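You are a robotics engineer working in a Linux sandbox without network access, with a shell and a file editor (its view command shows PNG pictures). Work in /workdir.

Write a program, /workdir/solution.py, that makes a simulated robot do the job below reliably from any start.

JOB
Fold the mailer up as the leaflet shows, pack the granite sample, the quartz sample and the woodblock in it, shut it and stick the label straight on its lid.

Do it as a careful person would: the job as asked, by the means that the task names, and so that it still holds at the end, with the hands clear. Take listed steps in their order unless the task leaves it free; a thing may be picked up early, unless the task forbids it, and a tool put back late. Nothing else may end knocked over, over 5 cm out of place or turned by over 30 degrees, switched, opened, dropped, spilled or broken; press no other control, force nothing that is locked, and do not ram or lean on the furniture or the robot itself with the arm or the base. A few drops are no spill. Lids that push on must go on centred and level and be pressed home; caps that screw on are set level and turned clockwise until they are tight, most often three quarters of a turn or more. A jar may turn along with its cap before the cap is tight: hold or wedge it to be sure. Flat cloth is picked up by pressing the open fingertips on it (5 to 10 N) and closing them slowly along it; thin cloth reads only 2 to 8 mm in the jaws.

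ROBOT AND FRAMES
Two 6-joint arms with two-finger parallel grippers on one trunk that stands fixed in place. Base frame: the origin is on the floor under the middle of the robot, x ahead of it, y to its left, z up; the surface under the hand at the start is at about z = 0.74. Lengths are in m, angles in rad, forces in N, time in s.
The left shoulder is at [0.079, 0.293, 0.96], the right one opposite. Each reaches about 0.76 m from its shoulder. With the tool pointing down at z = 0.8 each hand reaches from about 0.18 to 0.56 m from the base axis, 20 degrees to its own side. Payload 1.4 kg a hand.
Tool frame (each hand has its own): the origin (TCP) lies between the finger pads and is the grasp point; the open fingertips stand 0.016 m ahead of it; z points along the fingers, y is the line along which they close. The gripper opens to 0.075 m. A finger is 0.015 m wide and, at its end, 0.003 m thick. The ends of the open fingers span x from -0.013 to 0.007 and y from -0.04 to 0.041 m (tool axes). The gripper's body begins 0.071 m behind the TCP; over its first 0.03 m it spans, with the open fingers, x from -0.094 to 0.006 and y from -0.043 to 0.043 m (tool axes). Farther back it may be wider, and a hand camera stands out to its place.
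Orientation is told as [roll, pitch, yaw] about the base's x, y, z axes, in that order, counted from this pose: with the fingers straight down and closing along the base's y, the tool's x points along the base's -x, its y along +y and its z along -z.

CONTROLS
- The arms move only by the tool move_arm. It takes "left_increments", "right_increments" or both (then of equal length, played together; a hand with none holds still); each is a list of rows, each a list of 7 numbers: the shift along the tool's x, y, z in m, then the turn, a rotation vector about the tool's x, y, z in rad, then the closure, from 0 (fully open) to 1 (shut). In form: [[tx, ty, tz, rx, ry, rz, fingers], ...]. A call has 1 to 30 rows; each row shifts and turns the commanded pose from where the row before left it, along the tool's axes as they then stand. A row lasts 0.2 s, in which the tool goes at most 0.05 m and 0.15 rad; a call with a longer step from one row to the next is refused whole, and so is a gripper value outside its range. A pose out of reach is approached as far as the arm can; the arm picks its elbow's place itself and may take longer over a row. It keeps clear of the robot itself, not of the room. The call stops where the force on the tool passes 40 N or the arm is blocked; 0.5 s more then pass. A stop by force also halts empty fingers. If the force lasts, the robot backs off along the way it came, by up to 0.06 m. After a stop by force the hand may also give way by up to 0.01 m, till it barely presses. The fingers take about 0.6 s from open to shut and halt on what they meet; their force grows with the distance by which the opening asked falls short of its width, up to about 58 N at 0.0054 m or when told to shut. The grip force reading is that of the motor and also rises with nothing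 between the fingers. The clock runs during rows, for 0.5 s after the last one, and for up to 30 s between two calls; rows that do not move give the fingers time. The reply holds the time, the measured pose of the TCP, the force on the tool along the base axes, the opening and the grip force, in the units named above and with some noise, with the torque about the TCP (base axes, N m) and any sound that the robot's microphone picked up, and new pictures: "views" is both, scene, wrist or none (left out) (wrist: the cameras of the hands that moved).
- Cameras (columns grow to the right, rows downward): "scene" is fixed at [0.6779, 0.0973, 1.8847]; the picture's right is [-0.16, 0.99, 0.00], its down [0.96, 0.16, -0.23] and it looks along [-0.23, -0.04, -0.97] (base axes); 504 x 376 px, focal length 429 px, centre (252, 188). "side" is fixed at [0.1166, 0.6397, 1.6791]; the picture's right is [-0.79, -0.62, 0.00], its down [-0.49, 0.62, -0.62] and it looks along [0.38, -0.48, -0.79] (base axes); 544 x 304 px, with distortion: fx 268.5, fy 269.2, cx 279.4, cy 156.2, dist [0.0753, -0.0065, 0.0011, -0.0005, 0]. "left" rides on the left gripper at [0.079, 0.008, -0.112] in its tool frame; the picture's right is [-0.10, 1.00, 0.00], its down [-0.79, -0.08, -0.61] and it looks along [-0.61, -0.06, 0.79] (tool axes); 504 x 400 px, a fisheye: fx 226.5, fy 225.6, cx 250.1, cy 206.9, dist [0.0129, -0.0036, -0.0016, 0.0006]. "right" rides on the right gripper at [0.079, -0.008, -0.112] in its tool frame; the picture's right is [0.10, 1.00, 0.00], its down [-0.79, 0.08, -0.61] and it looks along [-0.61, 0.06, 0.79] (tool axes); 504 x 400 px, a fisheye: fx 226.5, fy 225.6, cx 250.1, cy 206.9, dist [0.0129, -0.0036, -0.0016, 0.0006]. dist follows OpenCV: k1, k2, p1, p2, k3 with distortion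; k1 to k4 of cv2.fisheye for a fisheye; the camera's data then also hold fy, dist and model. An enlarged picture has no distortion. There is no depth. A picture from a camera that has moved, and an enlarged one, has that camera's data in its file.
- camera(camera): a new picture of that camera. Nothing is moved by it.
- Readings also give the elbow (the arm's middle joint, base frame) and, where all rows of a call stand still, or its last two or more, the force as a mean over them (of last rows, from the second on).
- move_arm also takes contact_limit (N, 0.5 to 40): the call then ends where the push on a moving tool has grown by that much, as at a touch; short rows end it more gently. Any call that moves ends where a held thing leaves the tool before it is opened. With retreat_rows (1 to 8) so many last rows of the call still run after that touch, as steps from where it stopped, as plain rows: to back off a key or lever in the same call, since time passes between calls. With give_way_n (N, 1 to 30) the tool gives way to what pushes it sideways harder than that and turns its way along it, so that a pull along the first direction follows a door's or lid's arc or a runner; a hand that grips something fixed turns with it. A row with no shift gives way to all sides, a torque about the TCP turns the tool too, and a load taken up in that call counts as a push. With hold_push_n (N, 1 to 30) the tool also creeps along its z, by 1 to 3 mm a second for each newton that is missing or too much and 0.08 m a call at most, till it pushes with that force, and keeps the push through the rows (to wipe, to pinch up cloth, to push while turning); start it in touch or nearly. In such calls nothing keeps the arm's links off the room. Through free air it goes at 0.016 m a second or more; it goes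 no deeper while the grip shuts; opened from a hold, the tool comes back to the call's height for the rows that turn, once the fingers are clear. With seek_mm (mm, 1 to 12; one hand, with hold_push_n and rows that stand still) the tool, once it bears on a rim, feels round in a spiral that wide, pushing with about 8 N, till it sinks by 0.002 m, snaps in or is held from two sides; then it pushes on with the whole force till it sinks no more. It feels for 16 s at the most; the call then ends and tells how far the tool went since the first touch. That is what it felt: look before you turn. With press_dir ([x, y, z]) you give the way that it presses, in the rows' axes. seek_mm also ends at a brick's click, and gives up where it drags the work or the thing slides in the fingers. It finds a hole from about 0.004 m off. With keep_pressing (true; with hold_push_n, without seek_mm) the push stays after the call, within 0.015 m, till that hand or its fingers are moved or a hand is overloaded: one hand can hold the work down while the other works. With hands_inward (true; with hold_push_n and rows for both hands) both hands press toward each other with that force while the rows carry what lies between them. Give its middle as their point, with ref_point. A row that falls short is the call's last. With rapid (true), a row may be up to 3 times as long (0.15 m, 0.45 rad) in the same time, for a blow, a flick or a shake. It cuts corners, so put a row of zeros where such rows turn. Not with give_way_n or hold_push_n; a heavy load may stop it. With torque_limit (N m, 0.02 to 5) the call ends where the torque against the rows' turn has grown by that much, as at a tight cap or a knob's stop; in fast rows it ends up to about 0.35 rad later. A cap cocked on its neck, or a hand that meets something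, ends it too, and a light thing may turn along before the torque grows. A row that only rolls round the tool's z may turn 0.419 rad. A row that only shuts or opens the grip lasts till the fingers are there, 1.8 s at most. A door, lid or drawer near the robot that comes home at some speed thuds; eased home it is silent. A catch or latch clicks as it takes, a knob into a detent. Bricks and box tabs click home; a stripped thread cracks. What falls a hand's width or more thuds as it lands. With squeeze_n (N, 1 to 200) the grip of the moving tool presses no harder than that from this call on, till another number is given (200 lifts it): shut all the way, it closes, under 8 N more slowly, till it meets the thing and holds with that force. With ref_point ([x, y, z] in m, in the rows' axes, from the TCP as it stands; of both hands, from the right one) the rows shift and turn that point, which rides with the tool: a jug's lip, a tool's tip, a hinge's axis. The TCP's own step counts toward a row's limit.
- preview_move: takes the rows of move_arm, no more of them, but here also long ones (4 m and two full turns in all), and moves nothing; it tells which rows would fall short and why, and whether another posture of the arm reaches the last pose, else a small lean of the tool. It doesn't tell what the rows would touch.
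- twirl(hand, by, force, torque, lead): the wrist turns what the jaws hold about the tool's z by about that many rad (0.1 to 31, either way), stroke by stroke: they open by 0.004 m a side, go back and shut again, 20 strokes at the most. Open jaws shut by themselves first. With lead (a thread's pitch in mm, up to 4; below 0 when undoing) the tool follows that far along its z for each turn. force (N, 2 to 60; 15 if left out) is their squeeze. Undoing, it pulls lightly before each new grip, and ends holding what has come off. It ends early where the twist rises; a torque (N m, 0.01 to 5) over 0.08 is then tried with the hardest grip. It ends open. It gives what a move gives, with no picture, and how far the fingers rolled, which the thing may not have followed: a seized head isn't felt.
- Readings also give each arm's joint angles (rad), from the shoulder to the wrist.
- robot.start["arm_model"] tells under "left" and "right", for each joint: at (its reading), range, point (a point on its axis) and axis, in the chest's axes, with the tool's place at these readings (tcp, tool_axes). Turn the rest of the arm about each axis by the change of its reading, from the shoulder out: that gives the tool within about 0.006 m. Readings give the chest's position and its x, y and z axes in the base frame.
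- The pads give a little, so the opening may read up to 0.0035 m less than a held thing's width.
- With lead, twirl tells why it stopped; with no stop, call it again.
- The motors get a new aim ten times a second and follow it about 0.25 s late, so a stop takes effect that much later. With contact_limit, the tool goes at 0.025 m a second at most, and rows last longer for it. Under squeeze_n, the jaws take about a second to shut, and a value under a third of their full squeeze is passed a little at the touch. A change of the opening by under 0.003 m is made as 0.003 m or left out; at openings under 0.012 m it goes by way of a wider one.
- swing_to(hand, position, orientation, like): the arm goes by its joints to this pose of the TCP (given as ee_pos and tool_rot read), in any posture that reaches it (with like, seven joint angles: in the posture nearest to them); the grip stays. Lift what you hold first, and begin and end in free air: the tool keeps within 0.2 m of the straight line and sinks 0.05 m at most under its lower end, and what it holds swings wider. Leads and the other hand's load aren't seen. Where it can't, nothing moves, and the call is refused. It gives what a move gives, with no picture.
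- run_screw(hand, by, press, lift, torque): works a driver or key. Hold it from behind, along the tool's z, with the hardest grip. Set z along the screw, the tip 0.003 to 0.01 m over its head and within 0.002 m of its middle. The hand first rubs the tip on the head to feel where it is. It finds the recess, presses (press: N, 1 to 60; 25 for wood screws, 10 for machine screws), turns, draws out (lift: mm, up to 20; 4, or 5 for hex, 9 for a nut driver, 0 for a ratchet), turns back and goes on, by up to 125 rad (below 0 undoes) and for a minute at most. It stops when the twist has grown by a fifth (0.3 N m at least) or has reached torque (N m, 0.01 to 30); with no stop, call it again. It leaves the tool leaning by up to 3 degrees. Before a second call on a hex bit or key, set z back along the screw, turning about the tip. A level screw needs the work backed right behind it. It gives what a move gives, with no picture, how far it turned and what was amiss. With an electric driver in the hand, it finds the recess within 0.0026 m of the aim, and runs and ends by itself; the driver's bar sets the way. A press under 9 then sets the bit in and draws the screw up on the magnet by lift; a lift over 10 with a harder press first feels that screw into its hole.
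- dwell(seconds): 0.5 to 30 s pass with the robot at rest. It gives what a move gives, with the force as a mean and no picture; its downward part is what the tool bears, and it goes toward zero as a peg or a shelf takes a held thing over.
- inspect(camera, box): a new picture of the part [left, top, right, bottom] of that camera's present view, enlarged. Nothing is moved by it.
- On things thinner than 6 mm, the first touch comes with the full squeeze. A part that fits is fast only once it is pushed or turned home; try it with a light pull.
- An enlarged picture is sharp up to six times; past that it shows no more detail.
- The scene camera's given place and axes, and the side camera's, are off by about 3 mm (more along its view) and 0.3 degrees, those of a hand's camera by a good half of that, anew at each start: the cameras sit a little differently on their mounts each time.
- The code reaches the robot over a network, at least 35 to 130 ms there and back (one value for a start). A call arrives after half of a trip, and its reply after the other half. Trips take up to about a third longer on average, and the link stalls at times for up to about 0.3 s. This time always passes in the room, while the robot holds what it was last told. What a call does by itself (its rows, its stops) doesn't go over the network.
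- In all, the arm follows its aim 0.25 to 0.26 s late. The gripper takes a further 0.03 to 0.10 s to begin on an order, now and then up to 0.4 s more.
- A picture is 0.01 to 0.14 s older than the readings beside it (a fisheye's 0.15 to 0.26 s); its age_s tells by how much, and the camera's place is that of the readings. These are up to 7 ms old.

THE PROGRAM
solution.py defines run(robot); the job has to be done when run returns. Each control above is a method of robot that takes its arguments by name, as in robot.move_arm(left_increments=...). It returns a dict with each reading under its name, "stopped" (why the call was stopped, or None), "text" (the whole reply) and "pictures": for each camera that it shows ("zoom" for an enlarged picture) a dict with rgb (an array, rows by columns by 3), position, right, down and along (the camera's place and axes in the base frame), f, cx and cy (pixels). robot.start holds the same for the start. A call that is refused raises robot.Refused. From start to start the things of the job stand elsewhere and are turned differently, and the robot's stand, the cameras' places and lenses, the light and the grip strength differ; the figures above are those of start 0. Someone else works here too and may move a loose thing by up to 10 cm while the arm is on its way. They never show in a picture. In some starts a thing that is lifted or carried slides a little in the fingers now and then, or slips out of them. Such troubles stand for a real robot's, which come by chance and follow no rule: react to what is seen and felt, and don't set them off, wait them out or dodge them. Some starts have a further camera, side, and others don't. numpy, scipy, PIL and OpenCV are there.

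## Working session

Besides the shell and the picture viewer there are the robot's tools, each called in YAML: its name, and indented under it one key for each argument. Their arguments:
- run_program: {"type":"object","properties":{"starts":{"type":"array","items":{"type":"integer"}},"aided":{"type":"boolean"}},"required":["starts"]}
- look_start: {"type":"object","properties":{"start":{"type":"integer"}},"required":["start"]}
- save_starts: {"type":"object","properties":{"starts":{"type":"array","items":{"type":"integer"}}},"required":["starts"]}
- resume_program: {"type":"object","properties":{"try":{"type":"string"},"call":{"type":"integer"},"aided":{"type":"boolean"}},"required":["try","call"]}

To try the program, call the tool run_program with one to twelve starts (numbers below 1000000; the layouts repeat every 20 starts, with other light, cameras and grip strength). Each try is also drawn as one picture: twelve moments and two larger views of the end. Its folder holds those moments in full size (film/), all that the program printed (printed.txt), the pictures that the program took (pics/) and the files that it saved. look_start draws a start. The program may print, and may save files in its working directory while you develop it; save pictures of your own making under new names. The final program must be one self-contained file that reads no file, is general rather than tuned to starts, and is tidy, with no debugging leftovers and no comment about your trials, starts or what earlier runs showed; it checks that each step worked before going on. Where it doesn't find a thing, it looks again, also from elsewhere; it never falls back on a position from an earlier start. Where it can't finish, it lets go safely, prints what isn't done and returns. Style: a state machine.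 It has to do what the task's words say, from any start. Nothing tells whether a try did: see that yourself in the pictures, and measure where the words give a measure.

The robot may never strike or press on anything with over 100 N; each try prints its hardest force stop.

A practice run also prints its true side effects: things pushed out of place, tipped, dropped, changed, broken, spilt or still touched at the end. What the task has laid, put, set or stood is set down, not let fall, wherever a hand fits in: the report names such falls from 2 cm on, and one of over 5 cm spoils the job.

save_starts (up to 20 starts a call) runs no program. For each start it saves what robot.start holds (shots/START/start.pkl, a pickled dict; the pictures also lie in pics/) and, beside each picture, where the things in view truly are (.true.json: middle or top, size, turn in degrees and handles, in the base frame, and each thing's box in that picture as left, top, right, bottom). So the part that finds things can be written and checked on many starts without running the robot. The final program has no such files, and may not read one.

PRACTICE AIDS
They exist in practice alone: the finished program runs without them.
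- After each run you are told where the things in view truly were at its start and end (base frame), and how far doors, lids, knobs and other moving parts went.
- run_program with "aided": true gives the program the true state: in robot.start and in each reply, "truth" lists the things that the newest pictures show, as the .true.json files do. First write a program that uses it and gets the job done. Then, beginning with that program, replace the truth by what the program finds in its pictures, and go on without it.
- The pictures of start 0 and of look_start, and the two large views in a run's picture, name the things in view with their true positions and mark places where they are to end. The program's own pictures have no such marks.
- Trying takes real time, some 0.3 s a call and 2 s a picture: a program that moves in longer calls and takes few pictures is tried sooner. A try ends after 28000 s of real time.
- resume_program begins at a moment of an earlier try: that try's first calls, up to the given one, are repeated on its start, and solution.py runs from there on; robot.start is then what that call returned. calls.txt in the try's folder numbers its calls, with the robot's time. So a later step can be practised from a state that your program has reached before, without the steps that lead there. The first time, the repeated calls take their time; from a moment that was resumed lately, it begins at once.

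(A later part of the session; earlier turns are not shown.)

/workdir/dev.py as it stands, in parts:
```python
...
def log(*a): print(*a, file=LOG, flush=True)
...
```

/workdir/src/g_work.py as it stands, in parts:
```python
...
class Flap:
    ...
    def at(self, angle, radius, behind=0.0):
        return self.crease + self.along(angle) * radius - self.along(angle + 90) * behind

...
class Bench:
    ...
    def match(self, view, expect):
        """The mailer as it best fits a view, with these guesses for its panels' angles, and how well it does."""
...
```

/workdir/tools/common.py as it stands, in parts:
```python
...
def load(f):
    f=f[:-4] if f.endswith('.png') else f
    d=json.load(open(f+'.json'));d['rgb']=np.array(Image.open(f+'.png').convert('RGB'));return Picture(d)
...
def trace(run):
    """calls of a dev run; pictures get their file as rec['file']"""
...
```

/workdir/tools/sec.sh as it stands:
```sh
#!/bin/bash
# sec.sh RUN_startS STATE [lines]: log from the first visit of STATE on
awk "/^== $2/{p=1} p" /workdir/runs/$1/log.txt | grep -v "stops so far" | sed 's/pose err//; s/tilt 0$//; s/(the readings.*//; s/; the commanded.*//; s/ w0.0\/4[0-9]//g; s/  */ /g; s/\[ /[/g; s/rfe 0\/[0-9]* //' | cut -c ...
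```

```bash
cd /workdir; for s in 111 114 115 118 101 103 105 116; do echo "-- $s"; tools/sec.sh 063_start$s shut 19 170 | sed 's/ | *\[.*//; s/lfe.*lid/lid/; s/ l[wobtif]e*=[0-9]*//g; s/ r[wobtif]e*=[0-9]*//g; s/fron=90//; s/back=9[01]//' | grep -v "look\|== \|over\|pushed [0-9] \|pushed 17\|pushed 26\|failed"; done
```

```text
-- 111
pushed 114 #405 t744 r [40 11 162] d[1 2 1] F[-1 3 -3] w62.6/1 |  lid=0 tuck=116
pushed 35 4.3 #414 t753 r [40 -32 129] d[0 11 9] F[-1 -2 -6] w52.8/8 | lid=16 tuck=116
pushed 44 5.9 #417 t754 r [40 -39 114] d[-1 9 14] F[-3 0 -9] w53.0/10 | lid=25 tuck=116
pushed 52 6.1 #419 t756 r [40 -43 101] d[-1 6 14] F[-5 3 -10] w53.6/11 |  lid=33 tuck=116
pushed 59 6.1 #421 t758 r [40 -46 88] d[-6 4 13] F[-3 4 -11] w54.8/10 |  lid=42 tuck=116
pushed 65 6.1 #424 t759 r [40 -48 80] d[-7 8 15] F[-3 4 -10] w55.3/11 |  lid=46 tuck=116
pushed 70 6.1 #426 t761 r [40 -51 73] d[-10 11 18] F[-2 3 -10] w55.9/12 |  lid=49 tuck=116
pushed 46 3.5 #430 t764 r [40 -40 110] d[-2 5 2] F[0 -1 -2] w55.9/11 |  lid=35 tuck=116
pushed 52 4.1 #432 t766 r [40 -43 101] d[-2 6 6] F[-2 0 -6] w55.9/12 |  lid=40 tuck=116
pushed 59 4.8 #434 t767 r [40 -46 88] d[-3 6 10] F[-2 1 -7] w55.9/11 |  lid=45 tuck=116
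pushed 65 5.8 #437 t770 r [40 -48 80] d[-7 10 14] F[-2 3 -10] w56.1/10 |  lid=48 tuck=116
pushed 70 6.1 #439 t771 r [40 -51 73] d[-7 11 16] F[-3 4 -11] w56.4/11 |  lid=50 tuck=116
pushed 46 3.5 #443 t775 r [40 -40 110] d[0 5 1] F[1 -2 -1] w56.4/11 |  lid=36 tuck=116
-- 114
pushed 112 #463 t870 r [40 24 168] d[0 -1 5] F[-1 1 -5] w62.6/1 |  lid=4 tuck=107
pushed 35 3.1 #472 t877 r [40 -32 129] d[-1 5 6] F[0 0 -4] w45.2/1 | lid=26 tuck=114
pushed 44 4.2 #475 t879 r [40 -39 114] d[-1 -8 -1] F[0 0 -4] w39.4/4 |  lid=48 tuck=109
pushed 52 3.6 #477 t881 r [40 -43 101] d[1 -14 -5] F[-1 3 -4] w40.1/3 |  lid=60 tuck=102
pushed 59 2.6 #479 t883 r [40 -46 88] d[-5 1 6] F[0 1 -6] w39.8/2 |  lid=60 tuck=102
pushed 65 3.1 #482 t884 r [40 -48 80] d[-6 7 13] F[-3 3 -10] w41.1/4 | fron=91 lid=60 tuck=102
pushed 70 4.3 #484 t886 r [40 -51 73] d[-7 9 16] F[-3 5 -9] w44.5/3 | fron=91 lid=61 tuck=100
 TEXT #486 stopped in row 8 (right hand): the held thing left the tool
pushed 46 3.6 #491 t893 r [40 -40 110] d[2 -7 -5] F[2 0 -1] w38.1/1 | fron=91 lid=60 tuck=75
pushed 52 2.8 #493 t894 r [40 -43 101] d[4 -7 -6] F[0 0 -2] w38.1/0 | fron=91 lid=66 tuck=74
pushed 59 2.6 #495 t896 r [40 -46 88] d[5 -7 -8] F[0 1 -2] w38.1/0 | fron=91 lid=73 tuck=74
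pushed 65 2.6 #498 t898 r [40 -48 80] d[6 -4 -8] F[0 0 -1] w38.1/1 | fron=91 lid=78 tuck=74
pushed 70 2.6 #500 t899 r [40 -51 73] d[6 -3 -7] F[-1 0 -1] w44.5/1 | fron=91 lid=79 tuck=73
-- 115
pushed 106 #454 t821 r [40 20 166] d[-1 -2 3] F[-1 2 -4] w62.1/1 |  lid=3 tuck=107
pushed 35 3.1 #463 t830 r [40 -32 129] d[-1 4 6] F[0 0 -4] w44.4/1 | lid=28 tuck=113
pushed 44 4.1 #466 t831 r [40 -39 114] d[0 -10 -2] F[1 0 -4] w41.4/3 |  lid=50 tuck=103
pushed 52 3.3 #468 t833 r [40 -43 101] d[2 -13 -6] F[-1 1 -3] w41.4/2 |  lid=61 tuck=97
 TEXT #469 stopped in row 4 (right hand): the held thing left the tool
pushed 59 2.6 #472 t837 r [40 -46 88] d[2 -9 -9] F[0 2 -3] w41.2/2 |  lid=70 tuck=91
pushed 65 2.6 #476 t839 r [40 -48 80] d[2 -9 -7] F[0 2 -3] w41.2/2 |  lid=74 tuck=86
pushed 70 2.6 #478 t840 r [40 -51 73] d[3 -8 -7] F[0 1 -2] w44.4/1 |   lid=79 tuck=81
opened #481 t842 r [40 -32 83] d[4 -3 -6] F[0 0 -2] w50.4/1 |  lid=84 tuck=64
pressed #484 t845 r [40 -36 68] d[2 2 6] F[-2 1 -14] w50.1/0 | fron=91 lid=87 tuck=46
shut #488 t848 r [130 -56 130] d[2 -2 -2] F[1 -1 0] w50.4/0 | tuck=54
TROUBLE the lid panel is folded by 54 degrees only
-- 118
pushed 114 #393 t748 r [40 16 165] d[5 6 -13] F[0 0 0] w61.7/0 | back=89 lid=-3 tuck=58
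pushed 103 #401 t761 r [40 23 168] d[-3 4 6] F[0 0 -6] w62.0/0 |  lid=4 tuck=103
pushed 35 2.9 #410 t770 r [40 -32 129] d[-3 3 7] F[0 1 -4] w44.2/2 | lid=28 tuck=110
pushed 44 3.9 #413 t772 r [40 -39 114] d[-2 -9 -3] F[0 0 -3] w39.3/3 |  lid=51 tuck=102
pushed 52 3.0 #415 t774 r [40 -43 101] d[0 -12 -5] F[0 1 -2] w39.9/3 |  lid=61 tuck=98
pushed 59 2.6 #417 t775 r [40 -46 88] d[0 -8 -3] F[0 1 -3] w39.9/3 |  lid=67 tuck=95
pushed 65 2.6 #420 t777 r [40 -48 80] d[0 -7 -6] F[1 0 -2] w42.6/1 |  lid=74 tuck=85
pushed 70 2.6 #422 t779 r [40 -51 73] d[2 -7 -6] F[-1 0 -2] w43.2/1 |  lid=78 tuck=81
opened #425 t782 r [40 -32 83] d[2 -4 -5] F[1 -1 -1] w50.2/0 |  lid=84 tuck=64
pressed #428 t784 r [40 -36 68] d[1 0 6] F[-2 1 -14] w50.2/0 | fron=91 lid=87 tuck=45
shut #432 t788 r [131 -55 130] d[1 -2 -1] F[1 -1 0] w50.2/0 | tuck=53
-- 101
pushed 115 #425 t781 r [40 16 164] d[1 -5 -4] F[0 2 -2] w62.1/0 |  lid=2 tuck=114
pushed 35 4.6 #434 t790 r [40 -32 129] d[2 11 8] F[-2 -1 -7] w53.4/6 | lid=20 tuck=114
pushed 44 6.0 #437 t791 r [40 -39 114] d[1 9 10] F[-2 0 -8] w53.8/9 | lid=30 tuck=114
pushed 52 6.1 #439 t792 r [40 -43 101] d[1 8 12] F[-3 0 -10] w53.8/8 |  lid=37 tuck=116
pushed 59 6.1 #441 t794 r [40 -46 88] d[1 7 8] F[-2 1 -8] w53.8/8 |  lid=46 tuck=119
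pushed 65 6.1 #444 t795 r [40 -48 80] d[0 9 7] F[-3 1 -8] w53.4/6 |  lid=51 tuck=121
pushed 70 6.1 #446 t797 r [40 -51 73] d[1 -3 -5] F[3 -2 -2] w43.5/6 |   lid=75 tuck=119
opened #449 t799 r [40 -32 83] d[4 -2 -5] F[-1 0 -2] w50.6/1 |  lid=83 tuck=96
pressed #452 t802 r [40 -36 68] d[3 1 0] F[0 0 -10] w50.6/0 | fron=89 lid=91 tuck=88
shut #456 t805 r [131 -43 130] d[2 -4 -2] F[0 0 0] w50.6/0 |
 stock #462 [] 2,-0,0 [-1.2 1.8 0.4] 0.1 
-- 103
pushed 112 #583 t1039 r [40 21 166] d[0 -3 1] F[0 3 -4] w62.2/0 |  lid=5 tuck=110
pushed 35 3.5 #592 t1048 r [40 -32 129] d[1 -3 1] F[0 0 -4] w44.5/1 |  lid=36 tuck=103
pushed 44 3.8 #595 t1050 r [40 -39 114] d[3 -11 -6] F[0 0 -2] w40.5/3 |  lid=55 tuck=93
pushed 52 2.7 #597 t1051 r [40 -43 101] d[4 -12 -6] F[-1 3 -4] w40.5/2 |  lid=62 tuck=90
pushed 59 2.6 #599 t1053 r [40 -46 88] d[3 -8 -6] F[0 1 -3] w40.5/2 |  lid=70 tuck=87
pushed 65 2.6 #602 t1055 r [40 -48 80] d[4 -7 -8] F[0 0 -2] w41.5/0 |  lid=76 tuck=80
pushed 70 2.6 #604 t1056 r [40 -51 73] d[4 -7 -7] F[1 1 -2] w44.2/0 |  lid=79 tuck=76
opened #607 t1059 r [40 -32 83] d[4 -3 -6] F[0 0 -2] w50.3/0 |  lid=84 tuck=63
pressed #610 t1061 r [40 -36 68] d[3 1 6] F[-2 1 -14] w50.0/0 | fron=91 lid=87 tuck=45
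shut #616 t1066 r [133 -61 130] d[2 -3 -2] F[0 0 0] w50.3/0 | tuck=53
TROUBLE the lid panel is folded by 54 degrees only
-- 105
pushed 108 #467 t864 r [40 23 167] d[-2 -3 4] F[0 2 -4] w61.9/1 |  lid=4 tuck=107
pushed 35 3.3 #476 t874 r [40 -32 129] d[-3 3 6] F[0 -1 -4] w46.6/1 | lid=28 tuck=110
pushed 44 4.2 #479 t875 r [40 -39 114] d[0 -10 -2] F[0 0 -3] w41.6/3 |  lid=50 tuck=98
pushed 52 3.3 #481 t877 r [40 -43 101] d[0 -17 -5] F[-1 3 -3] w41.4/2 |  lid=62 tuck=91
pushed 59 2.6 #483 t878 r [40 -46 88] d[2 -6 -6] F[0 1 -2] w41.3/1 |  lid=69 tuck=89
pushed 65 2.6 #486 t880 r [40 -48 80] d[1 -7 -5] F[1 1 -2] w41.3/1 |  lid=74 tuck=84
pushed 70 2.6 #488 t882 r [40 -51 73] d[2 -8 -6] F[0 2 -1] w44.5/1 |  lid=78 tuck=78
opened #491 t884 r [40 -32 83] d[3 -4 -5] F[0 0 -1] w50.6/0 |  lid=84 tuck=62
pressed #494 t886 r [40 -36 68] d[2 0 6] F[-2 1 -14] w50.3/0 | fron=91 lid=87 tuck=45
shut #500 t892 r [130 -59 130] d[2 -3 -1] F[0 0 0] w50.5/0 | tuck=53
TROUBLE the lid panel is folded by 54 degrees only
-- 116
pushed 85 #615 t1066 r [40 20 165] d[0 1 12] F[-1 2 -5] w62.4/1 |  lid=6 tuck=99
pushed 35 2.8 #624 t1074 r [40 -32 129] d[-2 6 6] F[0 0 -4] w44.5/1 | lid=25 tuck=118
pushed 44 4.0 #627 t1076 r [40 -39 114] d[-2 -1 4] F[1 0 -4] w39.3/4 |  lid=42 tuck=118
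pushed 52 4.1 #629 t1078 r [40 -43 101] d[2 -12 -5] F[0 1 -4] w40.3/3 |  lid=60 tuck=107
pushed 59 3.0 #631 t1079 r [40 -46 88] d[0 -10 -6] F[1 2 -4] w40.0/2 |  lid=68 tuck=104
pushed 65 2.6 #634 t1081 r [40 -48 80] d[1 -5 -3] F[0 1 -3] w40.8/3 |   lid=71 tuck=106
pushed 70 2.6 #636 t1082 r [40 -51 73] d[0 -5 -2] F[-1 2 -3] w43.9/1 |   lid=74 tuck=101
opened #639 t1084 r [40 -32 83] d[4 -3 -6] F[0 1 -2] w50.2/0 |  lid=84 tuck=95
pressed #642 t1086 r [40 -36 68] d[3 2 0] F[-1 0 -11] w50.2/0 | fron=89 lid=91 tuck=88
shut #646 t1090 r [131 -54 130] d[4 -3 0] F[0 -1 0] w50.2/0 |
 stock #652 [] 1,-0,0 [-3. 3.9 0.4] -0.6 
```

```bash
cd /workdir && cat > /tmp/seat.py <<'EOF'
import re,glob,sys
for d in sorted(glob.glob('/workdir/runs/%s*'%sys.argv[1])):
    out=[];line=''
    for l in open(d+'/log.txt'):
        m=re.match(r'(rolled|pinched \d+|slid down \d+|let go \d+|pressed \d+) #(\d+) t\d+ ([lr]) \[.*?\] d\[(.*?)\] F\[(.*?)\] w([\d.]+)/(\d+)(.*)',l)
        if m:
            tag,n,h,dd,F,w,g,rest=m.groups();a=dict(re.findall(r'(\w+)=(-?\d+)',rest));at=re.search(r'\[(.*?)\]',l)[1].split();dd=dd.split();F=F.split()
            ang='%s/%s/%s'%tuple(a.get(h+k,'?') for k in 'oti')
            if tag=='rolled': out.append(line);line='%s#%s %s du%s dv%s ears%s,%s '%(h,n,ang,dd[0],dd[1],a.get(h+'fe'),a.get(h+'be'))
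            elif tag[:3]=='pin': line+='| %s g%s t%s '%(w,g,a.get(h+'t'))
            elif tag[:3]=='sli': line+='z%d F%s t%s '%(int(at[2])+int(dd[2]),F[2],a.get(h+'t'))
            else: line+='|%s %s '%(tag,ang)
        elif 'click' in l and 'heard' in l: line+='CLICK '
        elif 'TROUBLE' in l and line: line+='TROUBLE'
    out.append(line);print('--',d[-3:]);print('\n'.join(o[:230] for o in out[1:9]))
EOF
python3 /tmp/seat.py 063
```

```text
-- 101
l#246 89/87/78 du-4 dv-1 ears89,90 | 13.8 g8 t71 z15 F-13 t70 | 9.0 g30 t77 CLICK z23 F-30 t80 
r#278 89/70/99 du-3 dv1 ears90,90 | 9.0 g17 t69 CLICK z15 F-25 t81 
-- 103
l#215 89/64/101 du-4 dv1 ears89,90 | 8.8 g23 t66 z19 F-24 t67 | 8.8 g27 t68 z20 F-24 t68 | 8.5 g35 t69 z21 F-23 t69 | 8.8 g28 t69 z21 F-22 t70 |let go 53 51/48/67 
l#250 89/67/103 du-2 dv-2 ears89,90 | 8.8 g23 t68 z19 F-24 t69 | 8.5 g37 t69 z20 F-24 t69 | 8.8 g25 t69 z21 F-23 t69 | 8.8 g25 t68 z21 F-21 t68 |let go 52 51/48/67 
l#285 89/67/104 du-1 dv-2 ears90,90 | 8.8 g23 t68 z17 F-23 t69 | 8.8 g24 t69 z20 F-24 t69 | 8.8 g34 t69 z22 F-24 t69 | 8.8 g38 t69 z22 F-22 t69 |let go 52 51/48/67 
l#320 90/65/106 du-2 dv-1 ears90,90 | 8.8 g15 t67 z9 F-18 t68 | 8.8 g29 t69 z18 F-25 t69 | 8.8 g15 t69 z18 F-25 t70 | 8.8 g38 t69 z20 F-23 t69 |let go 53 52/47/67 
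l#355 90/67/105 du-1 dv-1 ears90,90 | 9.2 g12 t68 z14 F-17 t69 | 8.8 g22 t69 z16 F-23 t70 | 9.5 g7 t69 z19 F-11 t69 | 8.8 g16 t69 z19 F-22 t70 |let go 52 52/47/67 TROUBLE
l#421 89/69/99 du-2 dv0 ears89,90 | 8.8 g13 t69 CLICK z14 F-19 t82 
r#447 89/74/91 du-6 dv0 ears90,90 | 8.5 g35 t70 z18 F-27 t70 | 8.8 g18 t70 CLICK z20 F-25 t80 TROUBLETROUBLETROUBLETROUBLE
-- 105
l#299 89/87/78 du-5 dv2 ears89,90 | 9.1 g11 t70 CLICK z12 F-15 t81 
r#334 89/81/88 du-1 dv-3 ears90,90 | 8.6 g31 t69 z13 F-31 t72 | 9.1 g13 t75 CLICK z8 F-22 t85 TROUBLETROUBLETROUBLETROUBLE
-- 106
l#323 89/71/93 du-5 dv-1 ears89,90 | 8.8 g25 t69 z19 F-25 t69 | 8.8 g25 t68 z19 F-26 t68 | 8.6 g34 t67 z20 F-24 t68 | 8.7 g27 t67 z21 F-24 t68 |let go 89 89/66/72 
l#358 12/63/108 du3 dv-2 ears88,88 | 2.6 g14 t55 z21 F-23 t54 | 2.4 g19 t38 z25 F-22 t38 | 2.6 g14 t38 z26 F-23 t38 | 2.5 g18 t38 z25 F-23 t38 |let go 15 ?/?/64 
l#394 7/37/64 du2 dv-1 ears83,85 | 2.6 g14 t37 z18 F-22 t37 | 2.5 g19 t37 z24 F-22 t37 | 2.6 g14 t37 z24 F-22 t37 | 2.5 g17 t37 z22 F-22 t37 |let go 14 ?/?/64 TROUBLE
l#475 66/34/5 du17 dv-4 ears82,88 | 12.9 g9 t10 z60 F-23 t10 | 12.6 g12 t65 z6 F-19 t85 | 3.0 g14 t76 z2 F-33 t53 | 2.7 g17 t76 z3 F-26 t81 |let go 49 ?/46/36 
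l#517 7/59/44 du25 dv-7 ears83,88 | 2.7 g14 t63 z4 F-21 t6 | 2.6 g19 t46 z4 F-23 t14 | 2.7 g13 t45 z3 F-26 t13 | 3.0 g18 t58 z7 F-22 t58 |let go 55 ?/33/42 
l#559 13/46/46 du18 dv-6 ears83,85 | 5.0 g10 t52 z5 F-19 t64 | 4.8 g15 t52 z2 F-26 t47 | 4.6 g13 t48 z6 F-23 t53 | 2.7 g18 t55 z7 F-24 t48 |let go 59 ?/33/42 
l#597 11/47/46 du19 dv-8 ears83,84 | 3.0 g14 t73 z4 F-23 t69 | 3.0 g18 t65 z6 F-24 t64 | 2.7 g14 t72 z3 F-22 t74 | 2.9 g18 t67 z5 F-24 t66 |let go 15 ?/37/41 
l#636 12/48/44 du16 dv-8 ears83,87 | 5.0 g9 t53 z5 F-16 t65 | 3.2 g18 t62 z4 F-24 t55 | 3.2 g15 t62 z5 F-25 t54 | 3.1 g18 t58 z5 F-23 t58 |let go 56 ?/37/41 TROUBLETROUBLETROUBLETROUBLETROUBLE
-- 110
l#302 89/74/96 du-5 dv1 ears89,90 | 8.9 g27 t69 z21 F-25 t70 | 8.9 g34 t69 z23 F-24 t69 | 8.6 g36 t69 z22 F-24 t69 | 9.2 g11 t69 z14 F-13 t69 |let go 88 89/65/72 
l#340 90/67/107 du-2 dv-1 ears90,90 | 8.9 g23 t68 z15 F-25 t69 | 9.2 g14 t68 z13 F-16 t69 | 8.9 g27 t68 z19 F-26 t69 | 8.9 g22 t69 z21 F-24 t69 |let go 88 89/65/73 
l#375 90/67/105 du-2 dv-2 ears90,90 | 8.9 g23 t68 z17 F-26 t69 | 8.9 g18 t68 z19 F-20 t69 | 8.9 g20 t68 z19 F-23 t69 | 8.9 g23 t69 z20 F-23 t69 |let go 88 89/65/71 |pressed 15 87/77/57 |pressed 22 87/81/54 
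l#417 10/68/102 du3 dv0 ears88,88 | 2.7 g14 t60 z14 F-23 t61 | 2.4 g18 t44 z14 F-20 t44 | 2.7 g12 t43 z5 F-9 t43 | 2.4 g17 t43 z14 F-17 t43 |let go 90 ?/?/60 
l#455 16/37/58 du2 dv0 ears80,86 | 2.7 g13 t37 z9 F-13 t37 | 2.4 g18 t37 z14 F-18 t37 | 2.4 g24 t37 z23 F-24 t37 | 2.4 g17 t37 z15 F-17 t37 |let go 95 ?/?/58 TROUBLE
l#525 15/40/61 du0 dv1 ears80,86 | 2.7 g13 t40 z16 F-23 t40 | 2.4 g18 t40 z24 F-23 t40 | 2.7 g13 t40 z4 F-10 t40 | 2.4 g18 t40 z17 F-17 t40 |let go 89 ?/?/61 
l#560 13/38/60 du1 dv1 ears82,85 | 2.7 g13 t38 z10 F-17 t38 | 2.4 g18 t38 z22 F-23 t38 | 2.7 g14 t38 z22 F-24 t38 | 2.4 g18 t38 z22 F-23 t38 |let go 90 ?/?/60 
l#595 14/38/60 du0 dv2 ears82,86 | 2.7 g13 t38 z13 F-21 t38 | 2.4 g19 t38 z22 F-23 t38 | 2.4 g27 t38 z21 F-24 t38 | 2.4 g18 t38 z22 F-24 t38 |let go 89 ?/?/60 
-- 111
l#247 89/84/82 du-4 dv1 ears89,90 | 9.1 g11 t70 CLICK z17 F-16 t82 
r#280 89/82/85 du-5 dv-1 ears90,90 | 9.0 g12 t69 CLICK z9 F-18 t84 TROUBLETROUBLETROUBLETROUBLE
-- 112
l#230 89/71/94 du-3 dv1 ears89,90 | 8.6 g31 t69 z20 F-22 t69 | 8.8 g14 t69 z20 F-22 t69 | 9.1 g11 t69 z22 F-16 t69 | 8.8 g24 t68 z21 F-23 t68 |let go 50 ?/42/67 
l#265 90/-1/144 du-6 dv12 ears90,90 | 12.2 g7 t46 z33 F-8 t58 | 8.3 g31 t57 z25 F-23 t59 | 8.3 g32 t58 z25 F-22 t59 | 8.6 g19 t58 z24 F-22 t60 |let go 49 52/24/81 
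l#300 90/-3/145 du-9 dv13 ears90,90 | 13.0 g8 t41 z37 F-7 t55 | 8.6 g20 t57 z26 F-22 t60 | 9.4 g8 t57 z26 F-11 t61 | 8.6 g16 t58 z24 F-22 t60 |let go 51 52/25/84 
l#335 90/0/144 du-9 dv14 ears90,90 | 12.2 g11 t43 z35 F-13 t59 | 9.1 g16 t56 z28 F-20 t60 | 9.4 g8 t57 z29 F-10 t60 | 9.4 g12 t55 z29 F-16 t60 |let go 49 52/25/86 
l#370 90/3/142 du-10 dv17 ears90,90 | 11.7 g10 t46 z35 F-12 t58 | 8.6 g26 t57 z28 F-22 t59 | 9.6 g7 t56 z29 F-9 t59 | 9.1 g14 t56 z27 F-19 t60 |let go 49 52/25/86 TROUBLETROUBLETROUBLETROUBLETROUBLE
-- 114
l#294 89/84/82 du-4 dv-1 ears89,90 | 9.2 g16 t72 CLICK z5 F-16 t81 
r#325 89/79/86 du-3 dv0 ears90,90 | 8.8 g11 t69 CLICK z14 F-17 t82 TROUBLETROUBLETROUBLETROUBLE
-- 115
l#293 89/89/75 du-6 dv3 ears89,90 | 9.0 g24 t70 CLICK z13 F-25 t81 
r#323 89/84/83 du-3 dv0 ears90,90 | 9.0 g18 t69 CLICK z13 F-21 t81 TROUBLETROUBLETROUBLETROUBLE
-- 116
l#281 89/69/96 du1 dv-2 ears89,90 | 8.8 g20 t69 z15 F-26 t70 | 8.6 g35 t69 z17 F-24 t70 | 8.6 g39 t69 z17 F-24 t70 | 8.8 g19 t69 z18 F-24 t70 |let go 48 51/44/65 
l#317 89/64/102 du-1 dv0 ears89,90 | 8.8 g19 t67 z18 F-24 t68 | 8.8 g25 t68 z17 F-25 t69 | 9.1 g9 t69 z16 F-14 t69 | 9.1 g10 t69 z15 F-14 t69 |let go 50 52/44/66 
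l#352 89/61/104 du-2 dv0 ears89,90 | 8.6 g24 t66 z18 F-24 t67 | 8.6 g26 t67 z19 F-24 t68 | 8.6 g32 t68 z22 F-22 t69 | 8.6 g28 t69 z21 F-24 t69 |let go 50 52/44/67 
l#387 89/64/99 du-5 dv-1 ears89,90 | 8.8 g20 t68 z19 F-24 t69 | 8.8 g25 t69 z21 F-24 t70 | 8.6 g34 t69 z20 F-25 t69 | 8.8 g18 t68 z18 F-24 t69 |let go 51 52/44/67 
l#422 89/65/99 du-5 dv0 ears89,90 | 8.8 g21 t69 z17 F-24 t71 | 9.1 g13 t71 z22 F-18 t78 | 8.6 g39 t78 z20 F-26 t78 | 8.8 g24 t78 z22 F-24 t78 |let go 90 90/78/102 CLICK |pressed 15 90/81/99 
r#476 89/79/90 du-1 dv-2 ears90,90 | 8.8 g20 t69 CLICK z16 F-28 t81 
-- 117
l#266 89/90/75 du-6 dv2 ears89,90 CLICK | 9.0 g26 t81 z21 F-28 t82 
r#298 89/82/86 du-3 dv-3 ears90,90 | 8.6 g36 t70 z19 F-26 t70 | 9.0 g26 t70 z22 F-25 t72 | 8.6 g29 t70 z21 F-25 t71 | 8.6 g27 t69 z21 F-25 t71 |let go 90 90/69/109 
r#336 -8/86/80 du20 dv-2 ears81,86 | 2.6 g14 t54 z11 F-23 t54 | 2.6 g21 t54 z21 F-26 t54 | 2.6 g15 t54 z20 F-26 t54 | 2.6 g15 t54 z22 F-25 t54 |let go 14 ?/?/65 
r#372 0/47/60 du1 dv2 ears82,85 | 2.6 g15 t47 z14 F-25 t47 | 2.6 g20 t47 z18 F-26 t47 | 2.6 g15 t47 z7 F-21 t47 | 2.6 g15 t47 z12 F-22 t47 |let go 96 ?/?/60 
r#410 0/46/59 du1 dv0 ears80,86 | 2.6 g14 t46 z14 F-24 t46 | 2.6 g20 t46 z22 F-25 t46 | 2.6 g14 t46 z8 F-18 t46 | 2.6 g14 t46 z21 F-23 t46 |let go 90 ?/?/59 
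r#448 0/46/59 du2 dv0 ears80,86 | 2.6 g14 t46 z6 F-22 t46 | 2.6 g20 t46 z23 F-26 t46 | 2.6 g15 t46 z6 F-19 t46 | 2.6 g14 t46 z16 F-22 t46 |let go 93 ?/?/59 TROUBLETROUBLE
r#522 80/-61/98 du12 dv-1 ears89,89 | 14.7 g12 t-85 z47 F-26 t-131 | 14.1 g16 t-129 z43 F-30 t-137 | 13.8 g8 t-135 z49 F-22 t-137 | 13.8 g11 t-136 z44 F-28 t-138 |let go 64 76/-70/96 
r#559 79/-121/157 du11 dv0 ears89,89 | 11.5 g8 t-138 z50 F-22 t-139 | 9.9 g17 t-140 z44 F-30 t-140 | 9.9 g11 t-140 z48 F-25 t-140 | 9.6 g21 t-140 z44 F-30 t-140 |let go 74 77/-73/98 
-- 118
l#240 89/87/78 du-1 dv-4 ears89,90 | 8.6 g25 t66 z15 F-28 t79 CLICK 
r#268 89/77/88 du-7 dv0 ears90,90 | 13.2 g8 t71 CLICK z22 F-16 t81 TROUBLETROUBLETROUBLETROUBLE
```

```bash
cd /workdir && cat > /tmp/roll.py <<'EOF'
import re,glob,sys
for d in sorted(glob.glob('/workdir/runs/06[23]*')):
    line='';seen=set()
    for l in open(d+'/log.txt'):
        m=re.match(r'(stood|rolling|rolled) #(\d+) t\d+ ([lr]) \[(.*?)\] d\[(.*?)\] F\[(.*?)\] w([\d.]+)/(\d+)(.*)',l)
        if m:
            tag,n,h,at,dd,F,w,g,rest=m.groups();a=dict(re.findall(r'(\w+)=(-?\d+)',rest));dd=dd.split();F=F.split();at=at.split()
            pe=re.search(r'pose err \[(.*?)\]',rest);pe=pe[1].split() if pe else '???'
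            if h in seen: continue
            ang='%s/%s/%s'%tuple(a.get(h+k,'?') for k in 'oti')
            line+=' | %s d%s,%s F%s,%s'%(ang,dd[0],dd[2],F[0],F[2])+(' w%s'%w if tag=='rolling' else '')
            if tag=='stood': line+=' fr%s bk%s e%s,%s'%(a.get('fron'),a.get('back'),pe[0],pe[2])
            if tag=='rolled': print(d[-3:],h,line);line='';seen.add(h)
EOF
python3 /tmp/roll.py
```

```text
t80 l  | 86/20/4 d-4,1 F0,0 frNone bkNone e-3.2,0.1 | 89/84/11 d-3,-1 F1,-3 w49.6 | 89/95/67 d-9,4 F1,-3 w24.8 | 89/85/82 d-7,0 F3,2
t80 r  | 83/40/3 d-4,1 F-1,0 fr89 bkNone e4.7,-2.4 | 75/94/11 d-4,3 F2,-4 w50.0 | 89/84/82 d-8,1 F2,0 w25.9 | 89/82/86 d-5,-2 F1,2
t81 l  | 87/18/4 d-3,2 F-1,0 frNone bkNone e-1.9,-0.6 | 88/90/10 d-3,-2 F0,-2 w49.8 | 89/98/64 d-8,4 F2,-5 w26.4 | 89/89/76 d-6,-2 F1,2
t81 r  | 84/40/3 d-3,0 F-1,0 fr89 bkNone e2.5,-1.3 | 75/93/12 d-1,-1 F-1,-3 w50.4 | 89/85/81 d-7,0 F3,-1 w25.5 | 89/81/87 d-4,-4 F2,4
t83 l  | 80/22/6 d0,3 F-1,0 frNone bkNone e-3.6,0.3 | 86/73/14 d-4,4 F-1,-4 w49.8 | 89/89/75 d-5,4 F2,-2 w25.9 | 89/87/78 d-4,1 F1,2
t83 r  | 83/41/3 d-2,1 F-1,0 fr89 bkNone e1.2,-1.3 | 74/94/12 d-2,1 F0,-3 w49.4 | 89/81/87 d-4,-1 F2,-1 w25.4 | 89/80/87 d-4,1 F1,1
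t85 l  | 86/22/4 d-4,2 F-2,0 frNone bkNone e-3.1,-0.6 | 88/83/11 d-5,0 F-1,-2 w49.4 | 89/88/77 d-5,4 F2,-3 w25.7 | 89/82/85 d-5,0 F1,2
t86 l  | 85/36/4 d-5,-1 F-1,-1 frNone bkNone e-2.3,0.1 | 90/71/22 d-8,0 F1,-3 w49.5 | 89/83/84 d1,-1 F2,0 w26.1 | 89/81/87 d1,-1 F0,2
t87 l  | 88/19/4 d-2,-2 F-1,0 frNone bkNone e0.,1.1 | 89/82/11 d-4,-1 F0,-2 w49.4 | 89/93/70 d-5,2 F2,-2 w25.9 | 89/84/83 d-2,-1 F0,2
t87 r  | 85/22/4 d-3,1 F-2,-1 fr90 bkNone e2.3,0.8 | 87/85/11 d-4,-1 F0,-2 w49.1 | 89/95/67 d-8,4 F2,-3 w25.1 | 90/71/103 d0,2 F1,1
t89 l  | ?/24/4 d50,-10 F-10,-2 frNone bk92 e-17.2,-0.7 | 87/66/11 d-3,6 F-1,-7 w49.5 | 90/98/62 d-20,9 F5,-3 w25.7 | 89/96/66 d-14,2 F2,1
t89 r  | 85/39/3 d-3,0 F0,0 fr89 bkNone e0.9,-1.8 | 75/94/12 d-2,1 F-1,-4 w49.5 | 89/87/78 d-5,-1 F2,0 w25.5 | 89/80/89 d-1,-7 F2,4
t96 l  | 74/18/4 d-3,2 F-1,-1 fr82 bkNone e-25.8,1.6 | 90/21/6 d7,-7 F-1,0 w49.1 | 98/16/1 d14,-2 F-1,-2 w25.4 | 96/15/1 d8,-2 F-2,1
t99 l  | 84/17/4 d1,-2 F-2,0 frNone bkNone e-3.5,-0.4 | 90/69/25 d1,0 F0,-6 w47.5 | 90/72/101 d1,-2 F2,-2 w25.7 | 89/69/99 d-3,-2 F1,1
101 l  | 86/22/4 d-3,1 F0,0 frNone bkNone e-1.3,-1.7 | 88/90/11 d-3,-4 F0,-2 w49.6 | 89/98/63 d-8,4 F3,-4 w26.6 | 89/87/78 d-4,0 F1,4
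101 r  | 81/39/3 d-1,2 F0,0 fr90 bkNone e2.9,-2.6 | 71/94/11 d0,3 F0,-4 w49.6 | 90/72/102 d1,1 F1,-1 w25.3 | 89/70/99 d-3,1 F1,2
103 l  | 83/36/4 d-3,1 F-1,0 frNone bkNone e-2.8,0.5 | 78/90/11 d-2,-2 F0,-2 w49.6 | 89/59/107 d-4,3 F2,-1 w25.8 | 89/64/101 d-4,3 F1,0
103 r  | 81/40/4 d-2,0 F-1,0 fr90 bkNone e4.6,-1.4 | 73/94/11 d-4,0 F0,-4 w49.6 | 89/76/95 d-3,-2 F1,-1 w25.8 | 89/74/91 d-6,0 F2,1
105 l  | 87/24/4 d-3,-2 F-1,1 frNone bkNone e-4.5,-1.3 | 86/91/10 d-3,-3 F0,-2 w47.7 | 89/98/63 d-9,4 F3,-5 w26.6 | 89/87/78 d-5,-2 F0,2
105 r  | 86/42/3 d-2,0 F-1,-1 fr90 bkNone e-4.,-2.5 | 75/94/11 d-3,1 F0,-3 w49.1 | 89/86/80 d-4,-1 F4,-1 w26.4 | 89/81/88 d-1,-5 F-1,4
106 l  | 84/15/5 d-1,2 F-1,0 frNone bkNone e-4.6,0.9 | 89/69/16 d-3,2 F0,-4 w49.3 | 89/74/96 d-2,2 F2,-1 w25.4 | 89/71/93 d-5,2 F1,0
110 l  | 78/36/4 d-1,2 F-1,0 frNone bkNone e-9.6,0.9 | 83/83/13 d-2,-1 F0,-4 w47.8 | 89/75/97 d-5,3 F2,-2 w25.4 | 89/74/96 d-5,2 F2,1
111 l  | 85/24/4 d-1,-1 F-1,0 frNone bkNone e-2.2,-1.2 | 90/84/12 d-5,-1 F1,-4 w48.4 | 89/94/68 d-8,3 F3,-5 w25.9 | 89/84/82 d-4,0 F1,1
111 r  | 82/36/4 d-1,1 F-2,1 fr90 bkNone e2.9,-2.1 | 76/94/11 d-2,1 F-1,-3 w49.6 | 89/83/84 d-6,0 F2,-1 w26.2 | 89/82/85 d-5,0 F1,1
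112 l  | 82/26/7 d0,1 F-1,0 frNone bkNone e-1.,-0.7 | 80/82/12 d-7,2 F0,-2 w49.4 | 89/71/97 d-1,2 F1,0 w26.0 | 89/71/94 d-3,3 F-1,1
114 l  | 84/36/3 d-3,2 F-2,0 frNone bkNone e-1.9,0.8 | 78/93/10 d0,-1 F0,-2 w50.3 | 89/91/73 d-7,3 F3,-1 w25.8 | 89/84/82 d-4,0 F2,2
114 r  | 82/40/3 d-2,2 F-1,-1 fr90 bkNone e1.4,0.1 | 72/95/10 d-1,-1 F-1,-4 w48.3 | 89/80/88 d-2,0 F2,0 w25.8 | 89/79/86 d-3,1 F1,0
115 l  | 83/36/4 d-2,-1 F-1,0 frNone bkNone e-4.6,0.1 | 89/87/9 d-3,-3 F0,-2 w49.0 | 89/98/63 d-11,4 F4,-5 w26.2 | 89/89/75 d-6,-2 F1,2
115 r  | 87/13/4 d-3,1 F-1,-1 fr90 bkNone e-0.,-1.3 | 90/81/11 d-3,-1 F-1,-4 w48.3 | 89/96/65 d-8,4 F2,-2 w25.3 | 89/84/83 d-3,-1 F1,3
116 l  | 82/36/6 d0,0 F-1,0 frNone bkNone e-1.3,-1. | 78/85/13 d-4,0 F1,-2 w49.1 | 89/70/100 d4,1 F2,-1 w26.0 | 89/69/96 d1,0 F1,1
116 r  | 87/24/4 d-2,0 F-1,0 fr90 bkNone e0.3,-2. | 83/93/11 d-2,-3 F0,-2 w49.4 | 89/83/84 d-3,1 F2,-1 w25.5 | 89/79/90 d-1,-5 F2,3
117 l  | 84/23/4 d-2,0 F-1,1 frNone bkNone e-4.4,0.1 | 87/86/11 d-3,-3 F0,-3 w49.6 | 89/98/62 d-10,5 F3,-3 w26.2 | 89/90/75 d-6,-1 F1,1
117 r  | 86/38/3 d-4,2 F-1,1 fr90 bkNone e-0.3,-1.4 | 74/94/12 d-3,1 F0,-4 w49.6 | 89/90/75 d-8,0 F3,0 w26.2 | 89/82/86 d-3,-5 F1,3
118 l  | 86/41/3 d-5,1 F-1,-1 frNone bkNone e3.1,-0.3 | 78/90/12 d-5,-1 F0,-4 w47.9 | 89/96/65 d-3,3 F1,-6 w26.4 | 89/87/78 d-1,-3 F0,2
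118 r  | 81/40/3 d-3,0 F-1,0 fr90 bkNone e5.5,-0.3 | 73/95/10 d-2,0 F0,-4 w49.8 | 89/79/90 d-7,-1 F2,-1 w25.7 | 89/77/88 d-7,1 F1,0
```

```bash
cd /workdir && for s in 101 103 105 106 110 111 112 114 115 116 117 118; do echo "-- $s $(awk '/^== nudge_front/{p=1} /^stood/{exit} p' runs/063_start$s/log.txt | grep "^held\|look.*fron [0-9]*/\|^pressed\|look.*back" | sed 's/ | *\[.*//; s/pose err.*//; s/ [lr][wobtif]e*[= ][-0-9/?]*//g; s/ l \[[^|]*|/|/; s/ #[0-9]* t[0-9]*//; s/look #[0-9]*//; s/ n=[0-9]*//' | tr -s ' ' | tr '\n' ';' | cut -c1-330)"; done; grep -n "^held\|^pressed #\|look.*back" runs/063_start103/log.txt | cut -c1-200
```

```text
-- 101  left fron 95/82 ; left fron 87/87 ;pressed r [101 17 41] d[ 2 -1 2] F[ 0 1 -13] w1.9/53| fron=87 back=89 | ;held r [101 17 41] d[ 2 -2 1] F[ -1 1 -13] w1.9/52 | fron=87 back=89 | ; left back 90/89 ;
-- 103  left fron 97/79 ; left fron 87/86 ;pressed r [101 17 41] d[ 0 -2 -1] F[ 0 2 -12] w2.0/56| fron=86 back=91 lid=-4 | ;held r [101 17 41] d[ 1 -3 -2] F[ -2 2 -11] w2.0/56 | fron=86 back=91 | ; left back 94/91 ;
-- 105  left fron 96/81 ; left fron 87/87 ;pressed r [101 17 41] d[ 2 -1 2] F[ -2 2 -14] w2.0/52| fron=87 back=90 lid=-3 | ;held r [101 17 41] d[ 2 -2 1] F[ -3 2 -13] w2.0/51 | fron=87 back=90 lid=-1 | ; left back 95/90 ;
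-- 106  left fron 91/78 ; left fron 87/86 ;pressed r [101 17 41] d[ 1 -2 0] F[ -1 3 -14] w2.0/56| fron=86 back=91 lid=-5 | ;held r [101 17 41] d[ 1 -2 0] F[ -2 3 -14] w2.0/56 | fron=86 back=91 lid=-1 | ; left back 95/92 ;
-- 110  left fron 91/80 ; left fron 86/86 ;pressed r [101 17 41] d[-1 -2 0] F[ 0 1 -10] w2.4/24| fron=86 back=88 lid=-2 | ;held r [101 17 41] d[ 0 -5 -2] F[ 0 1 -9] w2.4/23 | fron=86 back=91 lid=-1 | ; left back 91/91 ;
-- 111  left fron 91/80 ; left fron 87/85 ;pressed r [101 17 41] d[-2 -3 -1] F[ 1 -1 -9] w2.0/50| fron=85 back=89 lid=-3 | ;held r [101 17 41] d[-1 -3 -1] F[ 0 0 -9] w2.0/50 | fron=85 back=89 lid=-1 | ; left back 92/90 ;
-- 112  left fron 82/80 ; left fron 86/86 ;pressed r [101 17 41] d[-2 0 2] F[ -1 3 -15] w2.3/18| fron=86 back=91 lid=-6 | ;held r [101 17 41] d[-1 -2 1] F[ -1 3 -12] w2.3/19 | fron=86 back=92 lid=-1 | ; left back 92/92 ;
-- 114  left fron 83/80 ; left fron 88/87 ;pressed r [101 17 41] d[-1 -3 -2] F[ -1 1 -12] w2.0/57| fron=87 back=91 lid=-4 | ;held r [101 17 41] d[ 0 -3 -2] F[ -2 2 -11] w2.0/57 | fron=87 back=91 lid=-1 | ; left back 93/91 ;
-- 115  left fron 96/79 ; left fron 87/86 ;pressed r [101 17 41] d[ 0 -5 -2] F[ 0 0 -10] w2.1/57| fron=86 back=89 lid=-4 | ;held r [101 17 41] d[ 0 -4 -2] F[ 0 0 -11] w1.8/57 | fron=86 back=89 lid=-1 | ; left back 91/89 ;
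-- 116  left fron 82/79 ; left fron 87/86 ;pressed r [101 17 41] d[ 0 -1 0] F[ -1 2 -12] w2.3/22| fron=86 back=90 lid=-3 | ;held r [101 17 41] d[ 0 -2 -1] F[ -1 2 -11] w2.3/23 | fron=86 back=91 lid=-1 | ; left back 91/92 ;
-- 117  left fron 81/79 ; left fron 86/86 ;pressed r [101 17 41] d[-1 -3 -2] F[ -1 0 -11] w1.9/59| fron=87 back=90 lid=-4 | ;held r [101 17 41] d[-1 -4 -2] F[ -1 1 -12] w1.9/59 | fron=87 back=90 lid=-1 | ; left back 94/90 ;
-- 118  left fron 95/80 ; left fron 86/86 ;pressed r [101 17 41] d[-3 -3 -2] F[ 0 1 -11] w2.0/60| fron=86 back=90 lid=-4 | ;held r [101 17 41] d[-2 -4 -2] F[ -1 2 -10] w2.0/60 | fron=86 back=90 lid=-1 | ; left back 90/90 ;
82:pressed #200 t374 r [101  17  41] d[ 0 -2 -1] F[  0   2 -12] w2.0/56 l [ 45 -15   4] d[ 1 -5 -2] F[  0   1 -20] w0.0/40 | fron=86 back=91 lid=-4 lfe=83 rfe=82 rbe=88 ro=38 rt=30 ri=1 | pose err [-0
83:held #202 t377 r [101  17  41] d[ 1 -3 -2] F[ -2   2 -11] w2.0/56 | fron=86 back=91 rfe=82 rbe=88 ro=38 rt=30 ri=1 | pose err [-0.1  4.   0.7] -0.1 tilt 0
85:  look #207 left n=188 back 94/91 lo 41/? ro 41/38 pose err [-2.8  2.7  0.5] 0.5 tilt 0
162:pressed #406 t703 r [101  17  41] d[ 1 -3 -3] F[  0   1 -11] w2.4/21 l [ 45 -15   4] d[ 0 -4 -2] F[  0   0 -20] w0.0/43 | fron=85 back=90 lfe=83 rfe=80 rbe=88 ro=37 rt=30 | pose err [-1.   2.7  0.
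163:held #408 t706 r [101  17  41] d[ 2 -2 -3] F[ -2   1 -12] w2.4/21 | fron=85 back=90 lid=-1 li=63 rfe=80 rbe=88 ro=37 rt=30 | pose err [-1.   2.7  0.7] 0.4 tilt 0
165:  look #413 left n=156 back 89/90 lo 51/? lt 49/43 ro 41/37 pose err [-2.5  2.9  0.6] -0.4 tilt 0
177:  look #439 right n=264 back 90/? lt 90/81 li 90/99 ro 38/? pose err [ 4.6  3.6 -0.4] -0.0 tilt 0
242:pressed #610 t1061 r [ 40 -36  68] d[3 1 6] F[ -2   1 -14] w50.0/0 | fron=91 lid=87 tuck=45 lt=80 rfe=90 rbe=90 ro=90 rt=80 ri=100 rw=95 | pose err [ 1.1 -7.   0.7] -1.4 tilt 0
```

```bash
cd /workdir && python3 - <<'EOF'
import pickle,sys,json
sys.path.insert(0,'tools')
def tr(d):
    f=open('/workdir/runs/%s/trace.pkl'%d,'rb');out=[]
    while True:
        try: out.append(pickle.load(f))
        except EOFError: return out
import re
for s,a,b in ((103,212,225),(110,300,312),(111,245,252),(106,320,330),(112,228,236)):
    print('--',s)
    for r in tr('063_start%d'%s):
        if a<=r['n']<=b and r.get('truth') and r['call']=='camera':
            print(r['n'],' '.join('%s=%.1f'%(e['name'][7:].replace('left ','l').replace('right ','r').replace(' wall',''),e['now']) for e in r['truth'] if 'now' in e))
EOF
```

```text
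-- 103
213 louter=89.2 linner=107.3 lfront ear=89.4 rback ear=87.9 lwall top=58.9 router=38.1 rfront ear=81.6 lback ear=89.5 rwall top=29.8 rinner=1.2
215 lfront ear=89.4 linner=101.2 louter=89.0 lwall top=63.5 rback ear=87.9 router=38.1 rfront ear=81.6 lback ear=89.5 rwall top=29.8 rinner=1.2
218 lfront ear=89.7 linner=113.9 louter=90.1 lwall top=66.0 rback ear=88.2 router=38.1 rfront ear=81.6 lback ear=89.7 rwall top=29.8 rinner=1.2
220 lfront ear=89.7 linner=113.2 louter=90.1 lwall top=66.8 rback ear=88.2 router=38.1 rfront ear=81.6 lback ear=89.7 rwall top=29.8 rinner=1.2
224 linner=111.8 louter=90.0 lfront ear=89.6 lwall top=68.2 rback ear=88.3 router=38.1 rfront ear=81.6 lback ear=89.6 rwall top=29.8 rinner=1.2
-- 110
300 louter=89.3 linner=96.9 lfront ear=89.4 rback ear=87.9 lwall top=74.6 router=37.4 rfront ear=82.5 lback ear=89.5 rwall top=30.8 rinner=1.0
302 louter=89.2 linner=95.6 lfront ear=89.4 lwall top=74.2 rback ear=87.8 router=37.4 rfront ear=82.5 lback ear=89.5 rwall top=30.8 rinner=1.0
307 linner=110.7 louter=90.0 lfront ear=89.6 lwall top=69.3 rback ear=87.7 router=37.4 rfront ear=82.5 lback ear=89.6 rwall top=30.8 rinner=1.0
309 linner=110.5 louter=90.0 lfront ear=89.6 lwall top=69.5 rback ear=87.6 router=37.4 rfront ear=82.5 lback ear=89.6 rwall top=30.8 rinner=1.0
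-- 111
247 linner=82.2 lfront ear=89.4 louter=88.9 rback ear=87.9 lwall top=83.8 router=38.6 rfront ear=81.0 lback ear=89.5 rwall top=27.3 rinner=1.2
252 linner=110.3 lfront ear=89.6 louter=90.0 lwall top=69.7 rback ear=88.2 router=38.5 rfront ear=81.0 lback ear=89.6 rwall top=27.3 rinner=1.2
-- 106
321 louter=89.2 lfront ear=89.4 linner=95.8 rback ear=88.7 lwall top=73.9 router=36.9 rfront ear=83.3 lback ear=89.5 rwall top=33.0 rinner=2.4
323 lfront ear=89.4 linner=93.4 louter=88.9 lwall top=71.1 rback ear=88.7 router=36.9 rfront ear=83.3 lback ear=89.5 rwall top=33.0 rinner=2.4
326 lfront ear=89.6 linner=110.9 louter=90.0 lwall top=69.2 rback ear=88.8 router=36.9 rfront ear=83.3 lback ear=89.6 rwall top=33.0 rinner=2.4
328 linner=110.9 lfront ear=89.6 louter=90.0 lwall top=69.1 rback ear=89.0 router=36.9 rfront ear=83.3 lback ear=89.6 rwall top=33.0 rinner=2.4
-- 112
228 louter=89.1 linner=97.1 lfront ear=89.4 rback ear=88.1 lwall top=71.0 router=39.8 rfront ear=81.2 lback ear=89.5 rwall top=31.0 rinner=2.7
230 linner=94.5 lfront ear=89.4 louter=88.9 lwall top=70.7 rback ear=88.1 router=39.8 rfront ear=81.2 lback ear=89.5 rwall top=31.0 rinner=2.7
233 linner=110.7 louter=90.0 lfront ear=89.6 lwall top=69.4 rback ear=88.2 router=39.8 rfront ear=81.2 lback ear=89.6 rwall top=31.0 rinner=2.7
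235 linner=110.8 louter=90.0 lfront ear=89.6 lwall top=69.3 rback ear=88.4 router=39.8 rfront ear=81.2 lback ear=89.6 rwall top=31.0 rinner=2.7
```

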